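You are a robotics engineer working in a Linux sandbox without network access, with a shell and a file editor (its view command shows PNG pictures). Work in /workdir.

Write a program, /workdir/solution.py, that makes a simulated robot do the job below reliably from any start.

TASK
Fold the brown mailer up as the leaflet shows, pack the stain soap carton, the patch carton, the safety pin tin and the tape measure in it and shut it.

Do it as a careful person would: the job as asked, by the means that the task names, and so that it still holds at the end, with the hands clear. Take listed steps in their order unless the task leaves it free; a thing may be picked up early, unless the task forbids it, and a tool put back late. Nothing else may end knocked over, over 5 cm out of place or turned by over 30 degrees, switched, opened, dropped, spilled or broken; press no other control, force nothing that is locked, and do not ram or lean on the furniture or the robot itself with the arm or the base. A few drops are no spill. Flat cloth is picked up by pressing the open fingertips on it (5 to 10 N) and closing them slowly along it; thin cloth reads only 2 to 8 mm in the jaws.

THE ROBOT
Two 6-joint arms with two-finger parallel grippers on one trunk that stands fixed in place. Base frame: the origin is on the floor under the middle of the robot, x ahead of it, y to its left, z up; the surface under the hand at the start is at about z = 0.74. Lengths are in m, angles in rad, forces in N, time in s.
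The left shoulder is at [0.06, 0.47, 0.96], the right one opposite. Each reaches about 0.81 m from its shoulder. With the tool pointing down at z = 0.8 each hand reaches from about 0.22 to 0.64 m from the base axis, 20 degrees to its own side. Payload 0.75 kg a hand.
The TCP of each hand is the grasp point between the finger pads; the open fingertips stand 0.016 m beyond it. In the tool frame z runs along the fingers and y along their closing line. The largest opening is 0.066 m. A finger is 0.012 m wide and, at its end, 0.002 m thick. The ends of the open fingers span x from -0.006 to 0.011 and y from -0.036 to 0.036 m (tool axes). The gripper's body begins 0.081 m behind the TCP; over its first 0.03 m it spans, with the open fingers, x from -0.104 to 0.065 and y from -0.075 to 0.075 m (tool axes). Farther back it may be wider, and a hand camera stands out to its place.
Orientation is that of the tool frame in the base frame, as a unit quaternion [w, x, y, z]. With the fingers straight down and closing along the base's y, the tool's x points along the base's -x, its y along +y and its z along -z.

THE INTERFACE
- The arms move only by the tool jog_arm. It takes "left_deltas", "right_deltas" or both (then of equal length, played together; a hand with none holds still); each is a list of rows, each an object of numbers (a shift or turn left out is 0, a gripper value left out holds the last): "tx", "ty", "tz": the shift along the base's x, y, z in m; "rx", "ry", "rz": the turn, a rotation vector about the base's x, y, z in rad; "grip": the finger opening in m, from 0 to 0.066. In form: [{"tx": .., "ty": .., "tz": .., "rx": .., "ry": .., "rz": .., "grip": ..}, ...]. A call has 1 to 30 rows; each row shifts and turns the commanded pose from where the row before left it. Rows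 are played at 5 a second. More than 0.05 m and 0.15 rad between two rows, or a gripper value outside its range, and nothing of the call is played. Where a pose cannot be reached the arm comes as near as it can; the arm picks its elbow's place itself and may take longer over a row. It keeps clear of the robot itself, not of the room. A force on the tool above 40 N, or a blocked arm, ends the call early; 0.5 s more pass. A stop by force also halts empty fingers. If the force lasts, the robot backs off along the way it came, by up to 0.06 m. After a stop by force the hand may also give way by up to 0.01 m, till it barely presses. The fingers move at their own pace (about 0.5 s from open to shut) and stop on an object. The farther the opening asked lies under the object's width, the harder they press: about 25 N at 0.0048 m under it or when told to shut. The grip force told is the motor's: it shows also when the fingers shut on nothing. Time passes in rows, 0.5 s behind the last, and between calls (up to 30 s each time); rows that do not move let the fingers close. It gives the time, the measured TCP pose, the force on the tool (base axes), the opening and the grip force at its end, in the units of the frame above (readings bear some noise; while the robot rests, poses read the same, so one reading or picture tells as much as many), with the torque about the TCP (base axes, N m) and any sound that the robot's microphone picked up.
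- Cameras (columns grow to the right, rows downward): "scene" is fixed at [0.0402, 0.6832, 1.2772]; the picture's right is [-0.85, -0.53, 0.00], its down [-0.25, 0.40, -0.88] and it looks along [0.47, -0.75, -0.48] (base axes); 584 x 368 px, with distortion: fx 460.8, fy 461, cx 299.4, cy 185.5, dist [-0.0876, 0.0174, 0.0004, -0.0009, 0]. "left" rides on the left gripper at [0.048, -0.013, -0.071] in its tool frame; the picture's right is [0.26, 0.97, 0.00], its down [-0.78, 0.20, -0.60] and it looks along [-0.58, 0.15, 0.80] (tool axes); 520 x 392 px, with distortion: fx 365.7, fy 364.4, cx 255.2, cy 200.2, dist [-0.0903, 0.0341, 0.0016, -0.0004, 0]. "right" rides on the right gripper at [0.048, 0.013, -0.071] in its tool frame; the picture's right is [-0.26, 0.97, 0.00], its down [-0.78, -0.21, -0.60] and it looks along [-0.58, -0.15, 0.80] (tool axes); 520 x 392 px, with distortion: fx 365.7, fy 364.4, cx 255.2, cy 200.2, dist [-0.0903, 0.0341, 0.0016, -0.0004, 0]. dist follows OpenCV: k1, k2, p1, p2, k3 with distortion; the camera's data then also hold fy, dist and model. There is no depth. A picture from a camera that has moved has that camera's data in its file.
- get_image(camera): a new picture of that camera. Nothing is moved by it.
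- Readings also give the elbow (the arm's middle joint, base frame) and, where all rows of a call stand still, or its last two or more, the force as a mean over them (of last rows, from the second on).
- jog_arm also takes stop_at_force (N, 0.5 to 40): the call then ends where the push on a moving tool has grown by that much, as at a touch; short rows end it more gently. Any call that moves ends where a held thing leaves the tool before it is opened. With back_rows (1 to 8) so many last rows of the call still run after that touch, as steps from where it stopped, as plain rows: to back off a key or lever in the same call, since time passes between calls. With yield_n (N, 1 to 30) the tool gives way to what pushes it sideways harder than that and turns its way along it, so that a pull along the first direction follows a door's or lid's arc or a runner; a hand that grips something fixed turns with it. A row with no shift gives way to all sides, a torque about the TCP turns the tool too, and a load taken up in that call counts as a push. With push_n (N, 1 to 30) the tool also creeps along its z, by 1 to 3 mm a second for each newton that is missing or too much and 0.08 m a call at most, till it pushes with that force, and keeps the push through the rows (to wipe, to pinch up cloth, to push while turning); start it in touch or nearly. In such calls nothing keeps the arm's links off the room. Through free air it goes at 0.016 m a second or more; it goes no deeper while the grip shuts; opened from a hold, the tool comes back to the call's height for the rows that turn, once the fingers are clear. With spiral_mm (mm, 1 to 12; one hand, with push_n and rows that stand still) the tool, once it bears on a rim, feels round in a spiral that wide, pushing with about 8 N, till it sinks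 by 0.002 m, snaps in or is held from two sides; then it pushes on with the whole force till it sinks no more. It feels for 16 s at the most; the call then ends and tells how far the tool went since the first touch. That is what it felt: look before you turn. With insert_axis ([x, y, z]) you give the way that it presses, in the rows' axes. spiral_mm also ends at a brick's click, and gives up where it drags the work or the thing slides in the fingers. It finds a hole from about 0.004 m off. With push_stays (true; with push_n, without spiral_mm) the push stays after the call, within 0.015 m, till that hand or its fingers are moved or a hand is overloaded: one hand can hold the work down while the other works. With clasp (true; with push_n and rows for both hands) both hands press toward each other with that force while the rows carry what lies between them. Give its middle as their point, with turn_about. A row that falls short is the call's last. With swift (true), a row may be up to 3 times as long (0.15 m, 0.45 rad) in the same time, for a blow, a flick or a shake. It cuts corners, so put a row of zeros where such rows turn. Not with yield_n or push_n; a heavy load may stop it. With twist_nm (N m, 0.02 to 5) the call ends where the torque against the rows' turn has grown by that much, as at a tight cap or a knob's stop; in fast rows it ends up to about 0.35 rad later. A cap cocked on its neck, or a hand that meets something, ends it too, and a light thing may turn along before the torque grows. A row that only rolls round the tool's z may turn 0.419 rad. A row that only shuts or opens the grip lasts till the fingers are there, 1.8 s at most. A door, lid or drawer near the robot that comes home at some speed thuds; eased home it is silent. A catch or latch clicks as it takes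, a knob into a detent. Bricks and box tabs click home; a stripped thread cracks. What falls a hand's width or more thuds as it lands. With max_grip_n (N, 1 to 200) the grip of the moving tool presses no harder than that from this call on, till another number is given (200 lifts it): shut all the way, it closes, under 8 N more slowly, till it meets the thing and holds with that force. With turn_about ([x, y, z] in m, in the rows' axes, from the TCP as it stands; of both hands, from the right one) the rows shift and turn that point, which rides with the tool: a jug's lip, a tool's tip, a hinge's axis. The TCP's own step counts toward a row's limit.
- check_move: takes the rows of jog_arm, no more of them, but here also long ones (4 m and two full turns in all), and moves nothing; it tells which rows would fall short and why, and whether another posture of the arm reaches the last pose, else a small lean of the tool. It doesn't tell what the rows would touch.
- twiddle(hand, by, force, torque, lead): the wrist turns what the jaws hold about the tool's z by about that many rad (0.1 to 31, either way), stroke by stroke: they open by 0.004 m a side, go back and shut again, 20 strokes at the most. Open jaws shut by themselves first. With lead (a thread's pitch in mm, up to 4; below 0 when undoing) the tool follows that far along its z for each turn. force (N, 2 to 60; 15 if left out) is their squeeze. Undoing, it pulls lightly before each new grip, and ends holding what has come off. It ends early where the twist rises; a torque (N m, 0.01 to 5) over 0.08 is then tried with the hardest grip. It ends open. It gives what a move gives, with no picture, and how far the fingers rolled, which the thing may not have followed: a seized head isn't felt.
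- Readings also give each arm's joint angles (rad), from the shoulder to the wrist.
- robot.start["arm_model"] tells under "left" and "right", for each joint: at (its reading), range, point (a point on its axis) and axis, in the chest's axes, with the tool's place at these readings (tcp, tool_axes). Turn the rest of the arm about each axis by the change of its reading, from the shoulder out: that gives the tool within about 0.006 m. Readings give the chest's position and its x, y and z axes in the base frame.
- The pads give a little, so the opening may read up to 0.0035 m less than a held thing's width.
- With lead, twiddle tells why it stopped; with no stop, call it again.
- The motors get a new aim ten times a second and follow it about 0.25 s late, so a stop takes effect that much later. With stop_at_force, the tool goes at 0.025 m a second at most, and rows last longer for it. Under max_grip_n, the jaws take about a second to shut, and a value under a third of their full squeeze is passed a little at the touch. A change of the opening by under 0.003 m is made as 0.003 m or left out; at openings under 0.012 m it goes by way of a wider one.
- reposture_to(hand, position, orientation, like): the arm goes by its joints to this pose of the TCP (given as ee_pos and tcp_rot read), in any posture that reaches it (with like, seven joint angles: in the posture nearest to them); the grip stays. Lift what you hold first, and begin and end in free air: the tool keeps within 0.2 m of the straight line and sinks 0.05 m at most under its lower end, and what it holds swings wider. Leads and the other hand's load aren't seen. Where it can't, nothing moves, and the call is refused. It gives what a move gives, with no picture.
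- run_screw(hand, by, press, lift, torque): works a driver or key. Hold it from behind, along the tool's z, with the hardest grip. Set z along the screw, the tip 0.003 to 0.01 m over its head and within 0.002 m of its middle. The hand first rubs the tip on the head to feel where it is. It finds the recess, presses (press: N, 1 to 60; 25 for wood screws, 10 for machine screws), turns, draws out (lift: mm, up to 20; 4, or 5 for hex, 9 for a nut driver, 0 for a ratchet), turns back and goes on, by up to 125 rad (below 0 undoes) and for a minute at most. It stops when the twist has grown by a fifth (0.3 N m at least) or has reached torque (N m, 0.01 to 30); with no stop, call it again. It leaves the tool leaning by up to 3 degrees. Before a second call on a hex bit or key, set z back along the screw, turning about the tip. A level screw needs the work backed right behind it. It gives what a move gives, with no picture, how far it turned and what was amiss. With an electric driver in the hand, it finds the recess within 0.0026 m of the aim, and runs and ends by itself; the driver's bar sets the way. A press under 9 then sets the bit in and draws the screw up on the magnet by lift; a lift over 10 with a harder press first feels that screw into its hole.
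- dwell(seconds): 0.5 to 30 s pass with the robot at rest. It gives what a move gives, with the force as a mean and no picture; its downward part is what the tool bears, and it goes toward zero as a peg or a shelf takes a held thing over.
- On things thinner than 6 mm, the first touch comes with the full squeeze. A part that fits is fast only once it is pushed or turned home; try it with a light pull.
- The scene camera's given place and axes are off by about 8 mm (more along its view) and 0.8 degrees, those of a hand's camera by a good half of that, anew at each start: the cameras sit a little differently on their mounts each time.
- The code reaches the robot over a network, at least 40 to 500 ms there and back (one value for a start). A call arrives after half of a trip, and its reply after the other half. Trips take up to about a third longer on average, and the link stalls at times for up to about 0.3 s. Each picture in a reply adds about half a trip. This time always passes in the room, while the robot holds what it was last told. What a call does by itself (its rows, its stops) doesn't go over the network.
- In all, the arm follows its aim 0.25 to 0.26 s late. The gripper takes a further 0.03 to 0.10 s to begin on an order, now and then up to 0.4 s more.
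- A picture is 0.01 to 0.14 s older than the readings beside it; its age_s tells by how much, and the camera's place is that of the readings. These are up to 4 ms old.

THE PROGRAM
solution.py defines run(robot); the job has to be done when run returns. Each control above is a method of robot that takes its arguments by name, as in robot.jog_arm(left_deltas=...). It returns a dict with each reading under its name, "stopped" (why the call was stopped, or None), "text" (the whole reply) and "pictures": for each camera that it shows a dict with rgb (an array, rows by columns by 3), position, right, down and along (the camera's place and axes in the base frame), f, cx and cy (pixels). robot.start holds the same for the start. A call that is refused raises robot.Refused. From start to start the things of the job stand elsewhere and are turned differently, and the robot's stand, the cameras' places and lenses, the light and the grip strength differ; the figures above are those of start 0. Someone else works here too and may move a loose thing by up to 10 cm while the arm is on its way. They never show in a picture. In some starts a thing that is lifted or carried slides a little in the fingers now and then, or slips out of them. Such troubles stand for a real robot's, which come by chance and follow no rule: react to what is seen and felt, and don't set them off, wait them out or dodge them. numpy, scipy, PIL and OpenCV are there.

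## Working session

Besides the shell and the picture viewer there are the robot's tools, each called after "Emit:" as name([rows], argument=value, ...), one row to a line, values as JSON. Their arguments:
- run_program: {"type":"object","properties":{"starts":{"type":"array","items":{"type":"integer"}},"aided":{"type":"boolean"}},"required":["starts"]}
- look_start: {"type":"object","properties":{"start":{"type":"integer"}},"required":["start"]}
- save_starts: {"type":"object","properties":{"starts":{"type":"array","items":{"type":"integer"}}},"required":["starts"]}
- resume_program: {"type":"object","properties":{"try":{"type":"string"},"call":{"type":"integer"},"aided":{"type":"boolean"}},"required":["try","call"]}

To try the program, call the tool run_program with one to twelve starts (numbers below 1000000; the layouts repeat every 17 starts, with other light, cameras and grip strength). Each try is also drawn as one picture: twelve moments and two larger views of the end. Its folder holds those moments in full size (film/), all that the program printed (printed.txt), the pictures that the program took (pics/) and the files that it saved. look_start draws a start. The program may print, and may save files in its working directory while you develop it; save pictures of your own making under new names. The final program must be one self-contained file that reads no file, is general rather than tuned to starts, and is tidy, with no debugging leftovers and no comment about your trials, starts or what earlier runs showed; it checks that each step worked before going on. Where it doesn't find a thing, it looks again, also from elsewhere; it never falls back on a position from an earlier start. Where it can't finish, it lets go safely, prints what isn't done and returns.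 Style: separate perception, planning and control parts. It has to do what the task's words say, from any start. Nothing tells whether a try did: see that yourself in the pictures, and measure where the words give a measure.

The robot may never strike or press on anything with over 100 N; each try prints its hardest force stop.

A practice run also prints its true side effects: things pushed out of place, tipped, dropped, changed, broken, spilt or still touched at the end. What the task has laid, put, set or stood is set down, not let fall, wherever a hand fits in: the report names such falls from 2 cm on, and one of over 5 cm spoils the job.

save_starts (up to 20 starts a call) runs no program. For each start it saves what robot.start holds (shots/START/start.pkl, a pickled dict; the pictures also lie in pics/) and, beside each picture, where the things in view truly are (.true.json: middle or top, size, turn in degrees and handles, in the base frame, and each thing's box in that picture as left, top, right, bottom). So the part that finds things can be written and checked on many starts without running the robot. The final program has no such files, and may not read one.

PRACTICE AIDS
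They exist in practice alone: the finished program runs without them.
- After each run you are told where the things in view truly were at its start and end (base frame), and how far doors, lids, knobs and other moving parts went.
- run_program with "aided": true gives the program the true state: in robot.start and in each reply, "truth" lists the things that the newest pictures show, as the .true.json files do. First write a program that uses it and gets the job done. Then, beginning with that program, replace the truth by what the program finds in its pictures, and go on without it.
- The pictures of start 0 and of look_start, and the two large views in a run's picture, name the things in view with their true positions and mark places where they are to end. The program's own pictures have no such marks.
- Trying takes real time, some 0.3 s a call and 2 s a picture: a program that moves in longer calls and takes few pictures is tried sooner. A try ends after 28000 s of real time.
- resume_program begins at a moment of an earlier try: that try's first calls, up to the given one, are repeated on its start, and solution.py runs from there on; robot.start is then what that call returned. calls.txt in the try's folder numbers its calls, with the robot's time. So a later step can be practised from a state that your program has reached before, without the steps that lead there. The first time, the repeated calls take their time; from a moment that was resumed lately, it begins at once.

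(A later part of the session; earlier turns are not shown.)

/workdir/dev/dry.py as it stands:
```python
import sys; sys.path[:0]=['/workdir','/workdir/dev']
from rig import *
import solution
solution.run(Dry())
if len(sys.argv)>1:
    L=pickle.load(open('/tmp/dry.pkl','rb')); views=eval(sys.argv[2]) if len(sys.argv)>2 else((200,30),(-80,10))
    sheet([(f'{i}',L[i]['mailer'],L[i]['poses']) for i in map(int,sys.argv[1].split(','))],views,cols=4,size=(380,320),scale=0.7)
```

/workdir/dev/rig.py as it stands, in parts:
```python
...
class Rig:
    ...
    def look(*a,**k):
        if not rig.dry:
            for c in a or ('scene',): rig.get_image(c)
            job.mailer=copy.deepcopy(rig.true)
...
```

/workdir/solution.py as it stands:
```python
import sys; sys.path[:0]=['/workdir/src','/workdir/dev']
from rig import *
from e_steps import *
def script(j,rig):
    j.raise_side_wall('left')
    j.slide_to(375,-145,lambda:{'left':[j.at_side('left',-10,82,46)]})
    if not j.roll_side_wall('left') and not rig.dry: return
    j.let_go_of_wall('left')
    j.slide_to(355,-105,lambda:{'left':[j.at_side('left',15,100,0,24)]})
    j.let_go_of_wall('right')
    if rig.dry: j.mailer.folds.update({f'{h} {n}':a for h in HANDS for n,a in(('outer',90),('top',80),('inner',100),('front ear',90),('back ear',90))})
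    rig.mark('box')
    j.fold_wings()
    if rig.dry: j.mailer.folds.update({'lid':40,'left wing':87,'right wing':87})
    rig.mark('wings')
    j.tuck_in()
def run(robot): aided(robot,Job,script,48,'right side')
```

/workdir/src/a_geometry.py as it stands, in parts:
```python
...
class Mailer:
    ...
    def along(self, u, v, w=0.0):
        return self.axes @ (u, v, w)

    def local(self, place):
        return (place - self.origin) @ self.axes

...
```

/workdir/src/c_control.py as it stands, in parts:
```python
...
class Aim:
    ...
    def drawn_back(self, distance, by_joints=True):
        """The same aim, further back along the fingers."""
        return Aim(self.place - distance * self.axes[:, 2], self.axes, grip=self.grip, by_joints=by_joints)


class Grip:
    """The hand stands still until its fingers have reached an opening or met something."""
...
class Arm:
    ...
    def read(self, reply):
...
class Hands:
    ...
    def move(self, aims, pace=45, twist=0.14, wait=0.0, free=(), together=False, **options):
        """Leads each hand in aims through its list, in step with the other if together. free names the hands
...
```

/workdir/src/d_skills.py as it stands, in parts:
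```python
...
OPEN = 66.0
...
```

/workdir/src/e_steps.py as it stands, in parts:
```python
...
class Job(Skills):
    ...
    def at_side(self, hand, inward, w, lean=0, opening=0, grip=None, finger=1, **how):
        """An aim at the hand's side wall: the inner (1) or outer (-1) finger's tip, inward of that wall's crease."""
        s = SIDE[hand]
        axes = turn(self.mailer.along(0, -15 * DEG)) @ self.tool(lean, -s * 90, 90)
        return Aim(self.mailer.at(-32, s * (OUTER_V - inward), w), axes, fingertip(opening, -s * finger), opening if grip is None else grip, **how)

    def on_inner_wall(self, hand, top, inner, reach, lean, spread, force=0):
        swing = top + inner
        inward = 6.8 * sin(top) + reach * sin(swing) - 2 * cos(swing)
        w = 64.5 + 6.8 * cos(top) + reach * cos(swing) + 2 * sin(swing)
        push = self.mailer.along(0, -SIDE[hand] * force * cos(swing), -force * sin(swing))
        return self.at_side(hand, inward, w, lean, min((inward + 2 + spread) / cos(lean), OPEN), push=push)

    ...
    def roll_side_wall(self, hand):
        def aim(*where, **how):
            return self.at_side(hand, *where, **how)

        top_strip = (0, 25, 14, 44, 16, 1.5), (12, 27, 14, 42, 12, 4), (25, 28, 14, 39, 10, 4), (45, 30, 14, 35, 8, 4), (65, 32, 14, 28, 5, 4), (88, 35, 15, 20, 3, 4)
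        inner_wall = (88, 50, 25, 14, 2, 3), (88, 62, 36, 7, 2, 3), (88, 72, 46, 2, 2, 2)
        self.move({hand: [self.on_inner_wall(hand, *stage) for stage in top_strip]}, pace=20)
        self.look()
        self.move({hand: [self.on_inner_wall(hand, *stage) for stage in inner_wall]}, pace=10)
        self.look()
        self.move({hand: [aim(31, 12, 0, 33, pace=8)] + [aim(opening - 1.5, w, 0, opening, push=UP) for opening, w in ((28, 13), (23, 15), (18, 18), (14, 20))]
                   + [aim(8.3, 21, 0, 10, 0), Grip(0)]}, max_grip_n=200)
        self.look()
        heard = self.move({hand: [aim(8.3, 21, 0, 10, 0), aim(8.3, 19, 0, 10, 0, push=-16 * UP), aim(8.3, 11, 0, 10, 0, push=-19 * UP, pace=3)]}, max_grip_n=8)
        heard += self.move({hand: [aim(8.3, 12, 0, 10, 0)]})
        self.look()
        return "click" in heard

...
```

Emit:
resume_program(try="048_start0", call=98, aided=true)

```text
start 0: the program ran to its end; ended at 255 s after 22 calls; force stops 0; side effects: kit mailer left front ear is still touched; kit mailer right side is still touched; kit mailer right inner is still touched; kit mailer front is still touched; picture: runs/051_start0/film.png
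truly, at the start (base frame, m): brown mailer middle [0.346, -0.151, 0.741], turned -104.0 degrees; stain soap carton middle [0.353, 0.232, 0.757], turned 0.0 degrees; brown mailer inside top [0.35, -0.152, 0.743], turned -104.0 degrees; patch carton middle [0.475, 0.148, 0.756], turned 0.0 degrees; safety pin tin middle [0.353, 0.148, 0.757], turned -90.0 degrees; tape measure middle [0.477, 0.232, 0.756], turned 0.0 degrees; brown mailer front wall middle [0.251, -0.127, 0.741], turned to 0.0 degrees (shut 90.0, open 0.0); brown mailer left outer wall middle [0.379, -0.02, 0.741], turned to 0.0 degrees (shut 90.0, open 0.0); brown mailer back wall middle [0.441, -0.174, 0.741], turned to -0.0 degrees (shut 90.0, open 0.0); brown mailer left front ear middle [0.283, -0.002, 0.741], turned to -0.0 degrees (shut 90.0, open 0.0); brown mailer left wall top middle [0.387, 0.014, 0.741], turned to 0.0 degrees (shut 90.0, open 0.0); brown mailer left back ear middle [0.471, -0.048, 0.741], turned to 0.0 degrees (shut 90.0, open 0.0); brown mailer left inner wall middle [0.395, 0.047, 0.741], turned to 0.0 degrees (shut 90.0, open 0.0); brown mailer right outer wall middle [0.314, -0.282, 0.741], turned to 0.0 degrees (shut 90.0, open 0.0); brown mailer right back ear middle [0.409, -0.3, 0.741], turned to 0.0 degrees (shut 90.0, open 0.0); brown mailer right wall top middle [0.305, -0.316, 0.741], turned to 0.0 degrees (shut 90.0, open 0.0)
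truly, at the end (base frame, m): brown mailer middle [0.376, -0.145, 0.742], turned -91.0 degrees; stain soap carton middle [0.353, 0.232, 0.757], turned 0.0 degrees; brown mailer inside top [0.38, -0.145, 0.743], turned -91.0 degrees; patch carton middle [0.475, 0.148, 0.756], turned 0.0 degrees; safety pin tin middle [0.353, 0.148, 0.757], turned -90.0 degrees; tape measure middle [0.477, 0.232, 0.756], turned 0.0 degrees; brown mailer right front ear middle [0.337, -0.244, 0.773], turned to 89.6 degrees (shut 90.0, open 0.0); brown mailer left front ear middle [0.339, -0.043, 0.773], turned to 87.9 degrees (shut 90.0, open 0.0); brown mailer right outer wall middle [0.375, -0.248, 0.774], turned to 89.7 degrees (shut 90.0, open 0.0); brown mailer right inner wall middle [0.375, -0.242, 0.775], turned to 100.1 degrees (shut 90.0, open 0.0); brown mailer left outer wall middle [0.377, -0.012, 0.753], turned to 20.9 degrees (shut 90.0, open 0.0); brown mailer right wall top middle [0.375, -0.245, 0.805], turned to 80.2 degrees (shut 90.0, open 0.0); brown mailer left wall top middle [0.378, 0.021, 0.765], turned to 0.5 degrees (shut 90.0, open 0.0); brown mailer right back ear middle [0.413, -0.245, 0.774], turned to 89.6 degrees (shut 90.0, open 0.0); brown mailer left back ear middle [0.417, -0.037, 0.774], turned to 74.8 degrees (shut 90.0, open 0.0); brown mailer left inner wall middle [0.378, 0.037, 0.795], turned to 44.6 degrees (shut 90.0, open 0.0)
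truly, parts that move: brown mailer front wall turns from 90 (shut) to 0 (open) degrees: 0 at the start, 0 to 88.1 on the way, 86.4 at the end; brown mailer left outer wall turns from 90 (shut) to 0 (open) degrees: 0 at the start, 0 to 80.9 on the way, 20.9 at the end; brown mailer back wall turns from 90 (shut) to 0 (open) degrees: -0 at the start, -0 to 87.8 on the way, 87.8 at the end; brown mailer left front ear turns from 90 (shut) to 0 (open) degrees: -0 at the start, -0 to 89.8 on the way, 87.9 at the end; brown mailer left wall top turns from 90 (shut) to 0 (open) degrees: 0 at the start, -1.5 to 4.4 on the way, 0.5 at the end; brown mailer left back ear turns from 90 (shut) to 0 (open) degrees: 0 at the start, 0 to 88.5 on the way, 74.8 at the end; brown mailer left inner wall turns from 90 (shut) to 0 (open) degrees: 0 at the start, 0 to 46 on the way, 44.6 at the end; brown mailer right outer wall turns from 90 (shut) to 0 (open) degrees: 0 at the start, 0 to 90.4 on the way, 89.7 at the end
99 raise_side L -36,212,22 e-0,-0,0 F-2,3,2 o66 | lo=1  
100 raise_side L -37,164,35 e0,2,-2 F-3,4,2 o66 | lo=6 lt=4 li=27  
102 raise_side L -35,145,33 e6,5,-0 F-2,5,1 o66 | @388,-251,-0.5 lo=12 li=24  
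104 raise_side L -34,139,55 e8,7,-1 F0,5,-5 o66 | @390,-255,-1.6 tilt2 F=86 B=86 lo=23 li=21  
106 raise_side L -33,91,84 e4,3,1 F-3,7,2 o66 | @389,-256,-1.1 tilt3 lfe=88 lbe=88 lo=80 lt=-1 li=16  
108 raise_side L -33,110,82 e-3,-0,-0 F-2,5,1 o0 g18 | @388,-253,-1.0 F=86 lfe=76 lbe=75 lo=24 lt=0 li=46  
110 slide_to L -32,115,83 e1,0,1 F3,-4,-2 o0 g19 | R -32,-100,13 e-1,-1,1 F-2,-3,1 o8 | @375,-146,-0.1 lo=21 li=45  
112 roll_side_ L -31,103,46 e-0,7,-7 F-2,4,2 o26 |   
114 roll_side_ L -31,98,20 e1,5,-1 F-2,7,1 o28 |   
116 roll_side_ L -32,100,21 e0,-0,-0 F2,-6,0 o2 | lfe=90  
118 roll_side_ L -33,101,10 e-1,2,-1 F1,-2,20 o3 g6 | lfe=88  
119 roll_side_ L -33,101,10 e-1,2,-2 F1,-3,0 o3 g6 | @376,-144,-0.6
```

```bash
cd /workdir && python3 - <<'E'
s=open('src/e_steps.py').read()
i=s.index("    def on_inner_wall"); k=s.index("        inner_wall = (88, 50")
s=s[:i]+'''    def on_inner_wall(self, hand, top, inner, reach, lean, spread, force=0, finger=1):
        """A fingertip on the inner wall. The outer finger pushes with the hand opened by spread; where the inner
        finger pushes, the outer one stays outside the wall by spread."""
        swing = top + inner
        inward = 6.8 * sin(top) + reach * sin(swing) - 2 * cos(swing)
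        w = 64.5 + 6.8 * cos(top) + reach * cos(swing) + 2 * sin(swing)
        push = self.mailer.along(0, -SIDE[hand] * force * cos(swing), -force * sin(swing))
        opening = min((inward + 2 + spread) / cos(lean), OPEN) if finger == 1 else spread
        return self.at_side(hand, inward, w, lean, opening, finger=finger, push=push)

    def under_side_wall(self, hand, fold, lean, force):
        push = self.mailer.along(0, -SIDE[hand] * force * sin(fold), force * cos(fold))
        return self.at_side(hand, -57 * cos(fold) - 2 * sin(fold), 1.5 + 57 * sin(fold) - 2 * cos(fold), lean, OPEN, finger=-1, push=push)

    def raise_side_wall(self, hand):
        """The outer finger's pad gets under the flap's edge, lifts it, and goes on in under the outer wall."""
        def aim(inward, w, lean, **how):
            return self.at_side(hand, inward, w, lean, OPEN, finger=-1, **how)

        _, v, w = self.mailer.local(self.mailer.on(f"{hand} inner", -32, SIDE[hand] * 234.2, 0))
        edge = OUTER_V - abs(v)
        touch = edge + 0.72 * (w - 3)
        self.move({hand: [aim(edge - 8, 3, 36).drawn_back(70), aim(edge - 8, 3, 36)]}, free=[hand])
        self.move({hand: [aim(touch + 2, 3, 36, pace=10), aim(touch + 10, 14, 39), aim(touch + 22, 20, 43), aim(-80, 14, 46), aim(-62, 8, 48)]
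                   + [self.under_side_wall(hand, *stage) for stage in ((10, 48, 2), (20, 48, 4), (35, 48, 4), (50, 50, 3), (70, 50, 3), (88, 52, 3))]},
                  pace=14, max_grip_n=200)
        self.look()

    def roll_side_wall(self, hand):
        def aim(*where, **how):
            return self.at_side(hand, *where, **how)

        change_fingers = [(0, 15, 8, 56, OPEN, 2), (8, 25, 14, 60, OPEN, 3), (22, 30, 14, 63, OPEN, 4)] + [(22, 30, 14, 63, opening, 4) for opening in (50, 34, 18, 4)]
        top_strip = (25, 30, 14, 52, 0, 4), (30, 30, 14, 42, 8, 4), (45, 30, 14, 35, 8, 4), (65, 32, 14, 28, 5, 4), (85, 35, 15, 20, 3, 4)
        self.move({hand: [self.on_inner_wall(hand, *stage, finger=-1) for stage in change_fingers[:3]]}, pace=20)
        self.look()
        self.move({hand: [self.on_inner_wall(hand, *stage, finger=-1) for stage in change_fingers[3:]]}, pace=20)
        self.look()
'''+s[k:]
s=s.replace("inner_wall = (88, 50, 25, 14, 2, 3), (88, 62, 36, 7, 2, 3), (88, 72, 46, 2, 2, 2)","inner_wall = (85, 50, 25, 14, 2, 3), (85, 64, 36, 7, 2, 3), (85, 75, 46, 2, 2, 2)")
open('src/e_steps.py','w').write(s)
E
sed -i "s/j.at_side('left',-10,82,46)/j.under_side_wall('left',88,52,3)/" solution.py; python3 dev/dry.py | cut -c1-150 | head -8
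```

```text
99 raise_side L -37,212,22 o66 | tilt1   
100 raise_side L -39,87,84 o66 | tilt1  r.fing+1~ri:-3@0 l.fing+1~li:-5@3 
101 slide_to L -39,87,84 o66 | R -32,-100,12 o0 | @375,-145,0.0  l.d405~L:1@0 l.d405~lw:1@0 r.fing+1~rfe:-9@4 r.fing+1~ro:-12@4 r.fing+1~rt:-12@4 r.fi
102 roll_side_ L -40,76,109 o66 |  r.fing-1~ro:-4@0 r.fing+1~ri:-4@0 
103 roll_side_ L -32,90,83 o4 |  r.fing-1~ro:-4@0 r.fing+1~ri:-4@0 
104 roll_side_ L -31,95,55 o27 |  r.fing-1~ro:-4@0 r.fing+1~ri:-4@0 
105 roll_side_ L -32,93,22 o28 |  r.fing-1~ro:-4@0 r.fing+1~ri:-4@0 l.fing+1~lfe:-4@4 
106 roll_side_ L -32,100,21 o0 |  l.fing+1~lfe:-8@6 r.fing-1~ro:-4@0 r.fing+1~ri:-4@0 
```

Emit:
resume_program(try="048_start0", call=98, aided=true)

```text
start 0: the program ran to its end; ended at 252 s after 18 calls; force stops 0; side effects: kit mailer right side is still touched; kit mailer right inner is still touched; kit mailer left inner is still touched; kit mailer front is still touched; picture: runs/052_start0/film.png
truly, at the start (base frame, m): brown mailer middle [0.346, -0.151, 0.741], turned -104.0 degrees; stain soap carton middle [0.353, 0.232, 0.757], turned 0.0 degrees; brown mailer inside top [0.35, -0.152, 0.743], turned -104.0 degrees; patch carton middle [0.475, 0.148, 0.756], turned 0.0 degrees; safety pin tin middle [0.353, 0.148, 0.757], turned -90.0 degrees; tape measure middle [0.477, 0.232, 0.756], turned 0.0 degrees; brown mailer front wall middle [0.251, -0.127, 0.741], turned to 0.0 degrees (shut 90.0, open 0.0); brown mailer left outer wall middle [0.379, -0.02, 0.741], turned to 0.0 degrees (shut 90.0, open 0.0); brown mailer back wall middle [0.441, -0.174, 0.741], turned to -0.0 degrees (shut 90.0, open 0.0); brown mailer left front ear middle [0.283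, -0.002, 0.741], turned to -0.0 degrees (shut 90.0, open 0.0); brown mailer left wall top middle [0.387, 0.014, 0.741], turned to 0.0 degrees (shut 90.0, open 0.0); brown mailer left back ear middle [0.471, -0.048, 0.741], turned to 0.0 degrees (shut 90.0, open 0.0); brown mailer left inner wall middle [0.395, 0.047, 0.741], turned to 0.0 degrees (shut 90.0, open 0.0); brown mailer right outer wall middle [0.314, -0.282, 0.741], turned to 0.0 degrees (shut 90.0, open 0.0); brown mailer right back ear middle [0.409, -0.3, 0.741], turned to 0.0 degrees (shut 90.0, open 0.0); brown mailer right wall top middle [0.305, -0.316, 0.741], turned to 0.0 degrees (shut 90.0, open 0.0)
truly, at the end (base frame, m): brown mailer middle [0.379, -0.149, 0.741], turned -91.0 degrees; stain soap carton middle [0.353, 0.232, 0.757], turned 0.0 degrees; patch carton middle [0.475, 0.148, 0.756], turned 0.0 degrees; safety pin tin middle [0.353, 0.148, 0.757], turned -90.0 degrees; tape measure middle [0.477, 0.232, 0.756], turned 0.0 degrees; brown mailer right front ear middle [0.339, -0.249, 0.773], turned to 89.7 degrees (shut 90.0, open 0.0); brown mailer right outer wall middle [0.378, -0.252, 0.773], turned to 90.1 degrees (shut 90.0, open 0.0); brown mailer right inner wall middle [0.378, -0.246, 0.775], turned to 100.2 degrees (shut 90.0, open 0.0); brown mailer left wall top middle [0.379, -0.048, 0.804], turned to 98.2 degrees (shut 90.0, open 0.0); brown mailer left outer wall middle [0.38, -0.045, 0.773], turned to 88.9 degrees (shut 90.0, open 0.0); brown mailer right wall top middle [0.378, -0.249, 0.805], turned to 80.2 degrees (shut 90.0, open 0.0); brown mailer right back ear middle [0.416, -0.249, 0.773], turned to 89.7 degrees (shut 90.0, open 0.0); brown mailer left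 back ear middle [0.418, -0.049, 0.773], turned to 89.5 degrees (shut 90.0, open 0.0); brown mailer front wall middle [0.31, -0.148, 0.773], turned to 87.0 degrees (shut 90.0, open 0.0); brown mailer left lid wing middle [0.448, -0.034, 0.871], turned to -0.3 degrees (shut 90.0, open 0.0); brown mailer back wall middle [0.447, -0.15, 0.773], turned to 87.2 degrees (shut 90.0, open 0.0)
truly, parts that move: brown mailer front wall turns from 90 (shut) to 0 (open) degrees: 0 at the start, 0 to 88.1 on the way, 87 at the end; brown mailer left outer wall turns from 90 (shut) to 0 (open) degrees: 0 at the start, 0 to 90.4 on the way, 88.9 at the end; brown mailer back wall turns from 90 (shut) to 0 (open) degrees: -0 at the start, -0 to 87.8 on the way, 87.2 at the end; brown mailer left front ear turns from 90 (shut) to 0 (open) degrees: -0 at the start, -0 to 108 on the way, 108 at the end; brown mailer left wall top turns from 90 (shut) to 0 (open) degrees: 0 at the start, -0.3 to 98.7 on the way, 98.2 at the end; brown mailer left back ear turns from 90 (shut) to 0 (open) degrees: 0 at the start, 0 to 90.1 on the way, 89.5 at the end; brown mailer left inner wall turns from 90 (shut) to 0 (open) degrees: 0 at the start, 0 to 115.4 on the way, 115.4 at the end; brown mailer right outer wall turns from 90 (shut) to 0 (open) degrees: 0 at the start, 0 to 90.3 on the way, 90.1 at the end
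99 raise_side L -37,212,22 e-1,0,0 F-2,3,2 o66 | lo=1  
100 raise_side L -37,95,87 e3,1,3 F-2,6,2 o66 | @388,-255,-0.5 tilt2 F=86 B=86 lbe=88 lo=77 lt=1  
102 slide_to L -38,91,84 e-0,-1,0 F4,-3,-3 o66 | R -32,-99,14 e2,-3,2 F-3,-6,7 o9 | @376,-149,0.9 tilt1 B=87 lo=82 lt=-0 li=18  
104 roll_side_ L -43,77,108 e0,2,-2 F-2,5,5 o66 | @378,-150,-0.4 L=4 lfe=90 lo=90 lt=14 li=34  
106 roll_side_ L -38,85,88 e-5,-5,5 F-0,-0,8 o4 | lbe=90 lt=11 li=39  
108 roll_side_ L -35,86,72 e-4,-9,17 F-5,3,15 o26 | lbe=88 lo=78 lt=20 li=98  
110 roll_side_ L -34,74,67 e-2,-18,45 F-7,6,25 o27 | lfe=108 lbe=89 lo=88 li=97  
112 roll_side_ L -32,87,50 e0,-11,29 F-3,3,9 o0 | lo=89 lt=36 li=115  
114 roll_side_ L -32,84,44 e-1,-15,33 F-3,1,36 o0 | lt=99  
115 roll_side_ L -32,84,44 e-0,-15,32 F-4,1,17 o0 g20 |
```

```bash
cd /workdir && python3 - <<'E'
s=open('src/e_steps.py').read()
i=s.index("        change_fingers = ["); k=s.index("        inner_wall = (85, 50")
s=s[:i]+'''        past_the_edge = (0, 15, 8, 56, OPEN, 2), (5, 25, 14, 60, OPEN, 3), (10, 28, 14, 65, OPEN, 3)
        top_strip = (0, 25, 14, 44, 16, 1.5), (12, 27, 14, 42, 14, 4), (25, 28, 14, 39, 12, 4), (45, 30, 14, 35, 8, 4), (65, 32, 14, 28, 5, 4), (85, 35, 15, 20, 3, 4)
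        self.move({hand: [self.on_inner_wall(hand, *stage, finger=-1) for stage in past_the_edge]}, pace=20)
        self.look()
        self.move({hand: [Grip(0), aim(-8, 106, 58), aim(-28, 88, 48), aim(-10, 85, 46)]}, pace=20)
        self.look()
'''+s[k:]
open('src/e_steps.py','w').write(s)
E
grep -n "top_strip" src/e_steps.py
```

```text
142:        top_strip = (0, 25, 14, 44, 16, 1.5), (12, 27, 14, 42, 14, 4), (25, 28, 14, 39, 12, 4), (45, 30, 14, 35, 8, 4), (65, 32, 14, 28, 5, 4), (85, 35, 15, 20, 3, 4)
148:        self.move({hand: [self.on_inner_wall(hand, *stage) for stage in top_strip]}, pace=20)
```

Emit:
resume_program(try="048_start0", call=98, aided=true)

```text
start 0: the program ran to its end; ended at 253 s after 18 calls; force stops 0; side effects: kit mailer right side is still touched; kit mailer right inner is still touched; kit mailer left side is still touched; kit mailer left inner is still touched; kit mailer front is still touched; picture: runs/053_start0/film.png
truly, at the start (base frame, m): brown mailer middle [0.346, -0.151, 0.741], turned -104.0 degrees; stain soap carton middle [0.353, 0.232, 0.757], turned 0.0 degrees; brown mailer inside top [0.35, -0.152, 0.743], turned -104.0 degrees; patch carton middle [0.475, 0.148, 0.756], turned 0.0 degrees; safety pin tin middle [0.353, 0.148, 0.757], turned -90.0 degrees; tape measure middle [0.477, 0.232, 0.756], turned 0.0 degrees; brown mailer front wall middle [0.251, -0.127, 0.741], turned to 0.0 degrees (shut 90.0, open 0.0); brown mailer left outer wall middle [0.379, -0.02, 0.741], turned to 0.0 degrees (shut 90.0, open 0.0); brown mailer back wall middle [0.441, -0.174, 0.741], turned to -0.0 degrees (shut 90.0, open 0.0); brown mailer left front ear middle [0.283, -0.002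, 0.741], turned to -0.0 degrees (shut 90.0, open 0.0); brown mailer left wall top middle [0.387, 0.014, 0.741], turned to 0.0 degrees (shut 90.0, open 0.0); brown mailer left back ear middle [0.471, -0.048, 0.741], turned to 0.0 degrees (shut 90.0, open 0.0); brown mailer left inner wall middle [0.395, 0.047, 0.741], turned to 0.0 degrees (shut 90.0, open 0.0); brown mailer right outer wall middle [0.314, -0.282, 0.741], turned to 0.0 degrees (shut 90.0, open 0.0); brown mailer right back ear middle [0.409, -0.3, 0.741], turned to 0.0 degrees (shut 90.0, open 0.0); brown mailer right wall top middle [0.305, -0.316, 0.741], turned to 0.0 degrees (shut 90.0, open 0.0)
truly, at the end (base frame, m): brown mailer middle [0.375, -0.14, 0.742], turned -90.0 degrees; stain soap carton middle [0.353, 0.232, 0.757], turned 0.0 degrees; patch carton middle [0.475, 0.148, 0.756], turned 0.0 degrees; safety pin tin middle [0.353, 0.148, 0.757], turned -90.0 degrees; tape measure middle [0.477, 0.232, 0.756], turned 0.0 degrees; brown mailer right front ear middle [0.337, -0.24, 0.773], turned to 89.6 degrees (shut 90.0, open 0.0); brown mailer left outer wall middle [0.376, -0.036, 0.773], turned to 89.1 degrees (shut 90.0, open 0.0); brown mailer right outer wall middle [0.375, -0.244, 0.773], turned to 89.7 degrees (shut 90.0, open 0.0); brown mailer right inner wall middle [0.375, -0.237, 0.775], turned to 100.1 degrees (shut 90.0, open 0.0); brown mailer left wall top middle [0.376, -0.039, 0.805], turned to 78.9 degrees (shut 90.0, open 0.0); brown mailer right wall top middle [0.375, -0.24, 0.805], turned to 80.3 degrees (shut 90.0, open 0.0); brown mailer left back ear middle [0.414, -0.04, 0.773], turned to 89.5 degrees (shut 90.0, open 0.0); brown mailer right back ear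 middle [0.413, -0.24, 0.773], turned to 89.6 degrees (shut 90.0, open 0.0); brown mailer front wall middle [0.307, -0.14, 0.773], turned to 86.9 degrees (shut 90.0, open 0.0); brown mailer back wall middle [0.444, -0.14, 0.773], turned to 87.2 degrees (shut 90.0, open 0.0); brown mailer left lid wing middle [0.444, -0.025, 0.871], turned to -0.3 degrees (shut 90.0, open 0.0)
truly, parts that move: brown mailer front wall turns from 90 (shut) to 0 (open) degrees: 0 at the start, 0 to 88.1 on the way, 86.9 at the end; brown mailer left outer wall turns from 90 (shut) to 0 (open) degrees: 0 at the start, 0 to 90.4 on the way, 89.1 at the end; brown mailer back wall turns from 90 (shut) to 0 (open) degrees: -0 at the start, -0 to 87.8 on the way, 87.2 at the end; brown mailer left front ear turns from 90 (shut) to 0 (open) degrees: -0 at the start, -0 to 90 on the way, 89.4 at the end; brown mailer left wall top turns from 90 (shut) to 0 (open) degrees: 0 at the start, -0.4 to 98.1 on the way, 78.9 at the end; brown mailer left back ear turns from 90 (shut) to 0 (open) degrees: 0 at the start, 0 to 90 on the way, 89.5 at the end; brown mailer left inner wall turns from 90 (shut) to 0 (open) degrees: 0 at the start, 0 to 56.3 on the way, 56.3 at the end; brown mailer right outer wall turns from 90 (shut) to 0 (open) degrees: 0 at the start, 0 to 90.3 on the way, 89.7 at the end
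99 raise_side L -37,212,22 e-1,0,-0 F-2,2,2 o66 | lo=1  
100 raise_side L -37,96,87 e4,2,3 F-2,6,3 o66 | @388,-255,-0.6 tilt2 F=86 B=86 lbe=88 lo=76 lt=1  
102 slide_to L -39,90,84 e-0,-1,0 F4,-3,-3 o66 | R -32,-99,13 e2,-3,1 F-3,-6,7 o9 | @376,-149,0.7 tilt1 lfe=89 lbe=89 lo=82 lt=-0 li=18  
104 roll_side_ L -43,81,112 e-1,0,-0 F-1,1,3 o66 | @377,-149,0.0 lfe=90 lo=90 lt=6 li=25  
106 roll_side_ L -34,114,85 e-1,1,0 F-2,4,3 o0 g18 | lo=78 lt=3 li=24  
108 roll_side_ L -31,96,57 e0,1,2 F-1,2,6 o28 g2 | lbe=89 lo=88 lt=68 li=46  
110 roll_side_ L -31,92,27 e1,-0,5 F-1,6,4 o28 g1 | lt=98 li=56  
112 roll_side_ L -31,96,23 e1,-1,2 F4,-7,-2 o18 | @377,-144,-0.4 tilt1 lt=81  
114 roll_side_ L -31,95,13 e-1,-2,2 F2,-5,18 o19 g9 | @375,-141,-0.3 lt=79  
115 roll_side_ L -31,95,13 e-2,-1,1 F0,-4,-1 o19 g9 |
```

```bash
cd /workdir && ls && wc -l src/*.py dev/*.py && cat solution.py
```

```text
dev
pics
runs
shots
solution.py
src
start0
  178 src/a_geometry.py
  180 src/c_control.py
  108 src/d_skills.py
  223 src/e_steps.py
   18 dev/beam.py
   66 dev/blank.py
   19 dev/bundle.py
   31 dev/calfit.py
   24 dev/calfit2.py
   37 dev/calfit3.py
   92 dev/ctl.py
    7 dev/dry.py
    9 dev/ex.py
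   42 dev/fing.py
   35 dev/geo.py
   17 dev/give.py
   25 dev/grip.py
   18 dev/ident.py
   15 dev/ident2.py
   23 dev/kin.py
  119 dev/lib.py
   14 dev/mont.py
   21 dev/proj0.py
   16 dev/rect.py
   24 dev/rect2.py
   92 dev/rig.py
   19 dev/tips.py
  108 dev/view.py
 1580 total
import sys; sys.path[:0]=['/workdir/src','/workdir/dev']
from rig import *
from e_steps import *
def script(j,rig):
    j.raise_side_wall('left')
    j.slide_to(375,-145,lambda:{'left':[j.under_side_wall('left',88,52,3)]})
    if not j.roll_side_wall('left') and not rig.dry: return
    j.let_go_of_wall('left')
    j.slide_to(355,-105,lambda:{'left':[j.at_side('left',15,100,0,24)]})
    j.let_go_of_wall('right')
    if rig.dry: j.mailer.folds.update({f'{h} {n}':a for h in HANDS for n,a in(('outer',90),('top',80),('inner',100),('front ear',90),('back ear',90))})
    rig.mark('box')
    j.fold_wings()
    if rig.dry: j.mailer.folds.update({'lid':40,'left wing':87,'right wing':87})
    rig.mark('wings')
    j.tuck_in()
def run(robot): aided(robot,Job,script,48,'right side')
```

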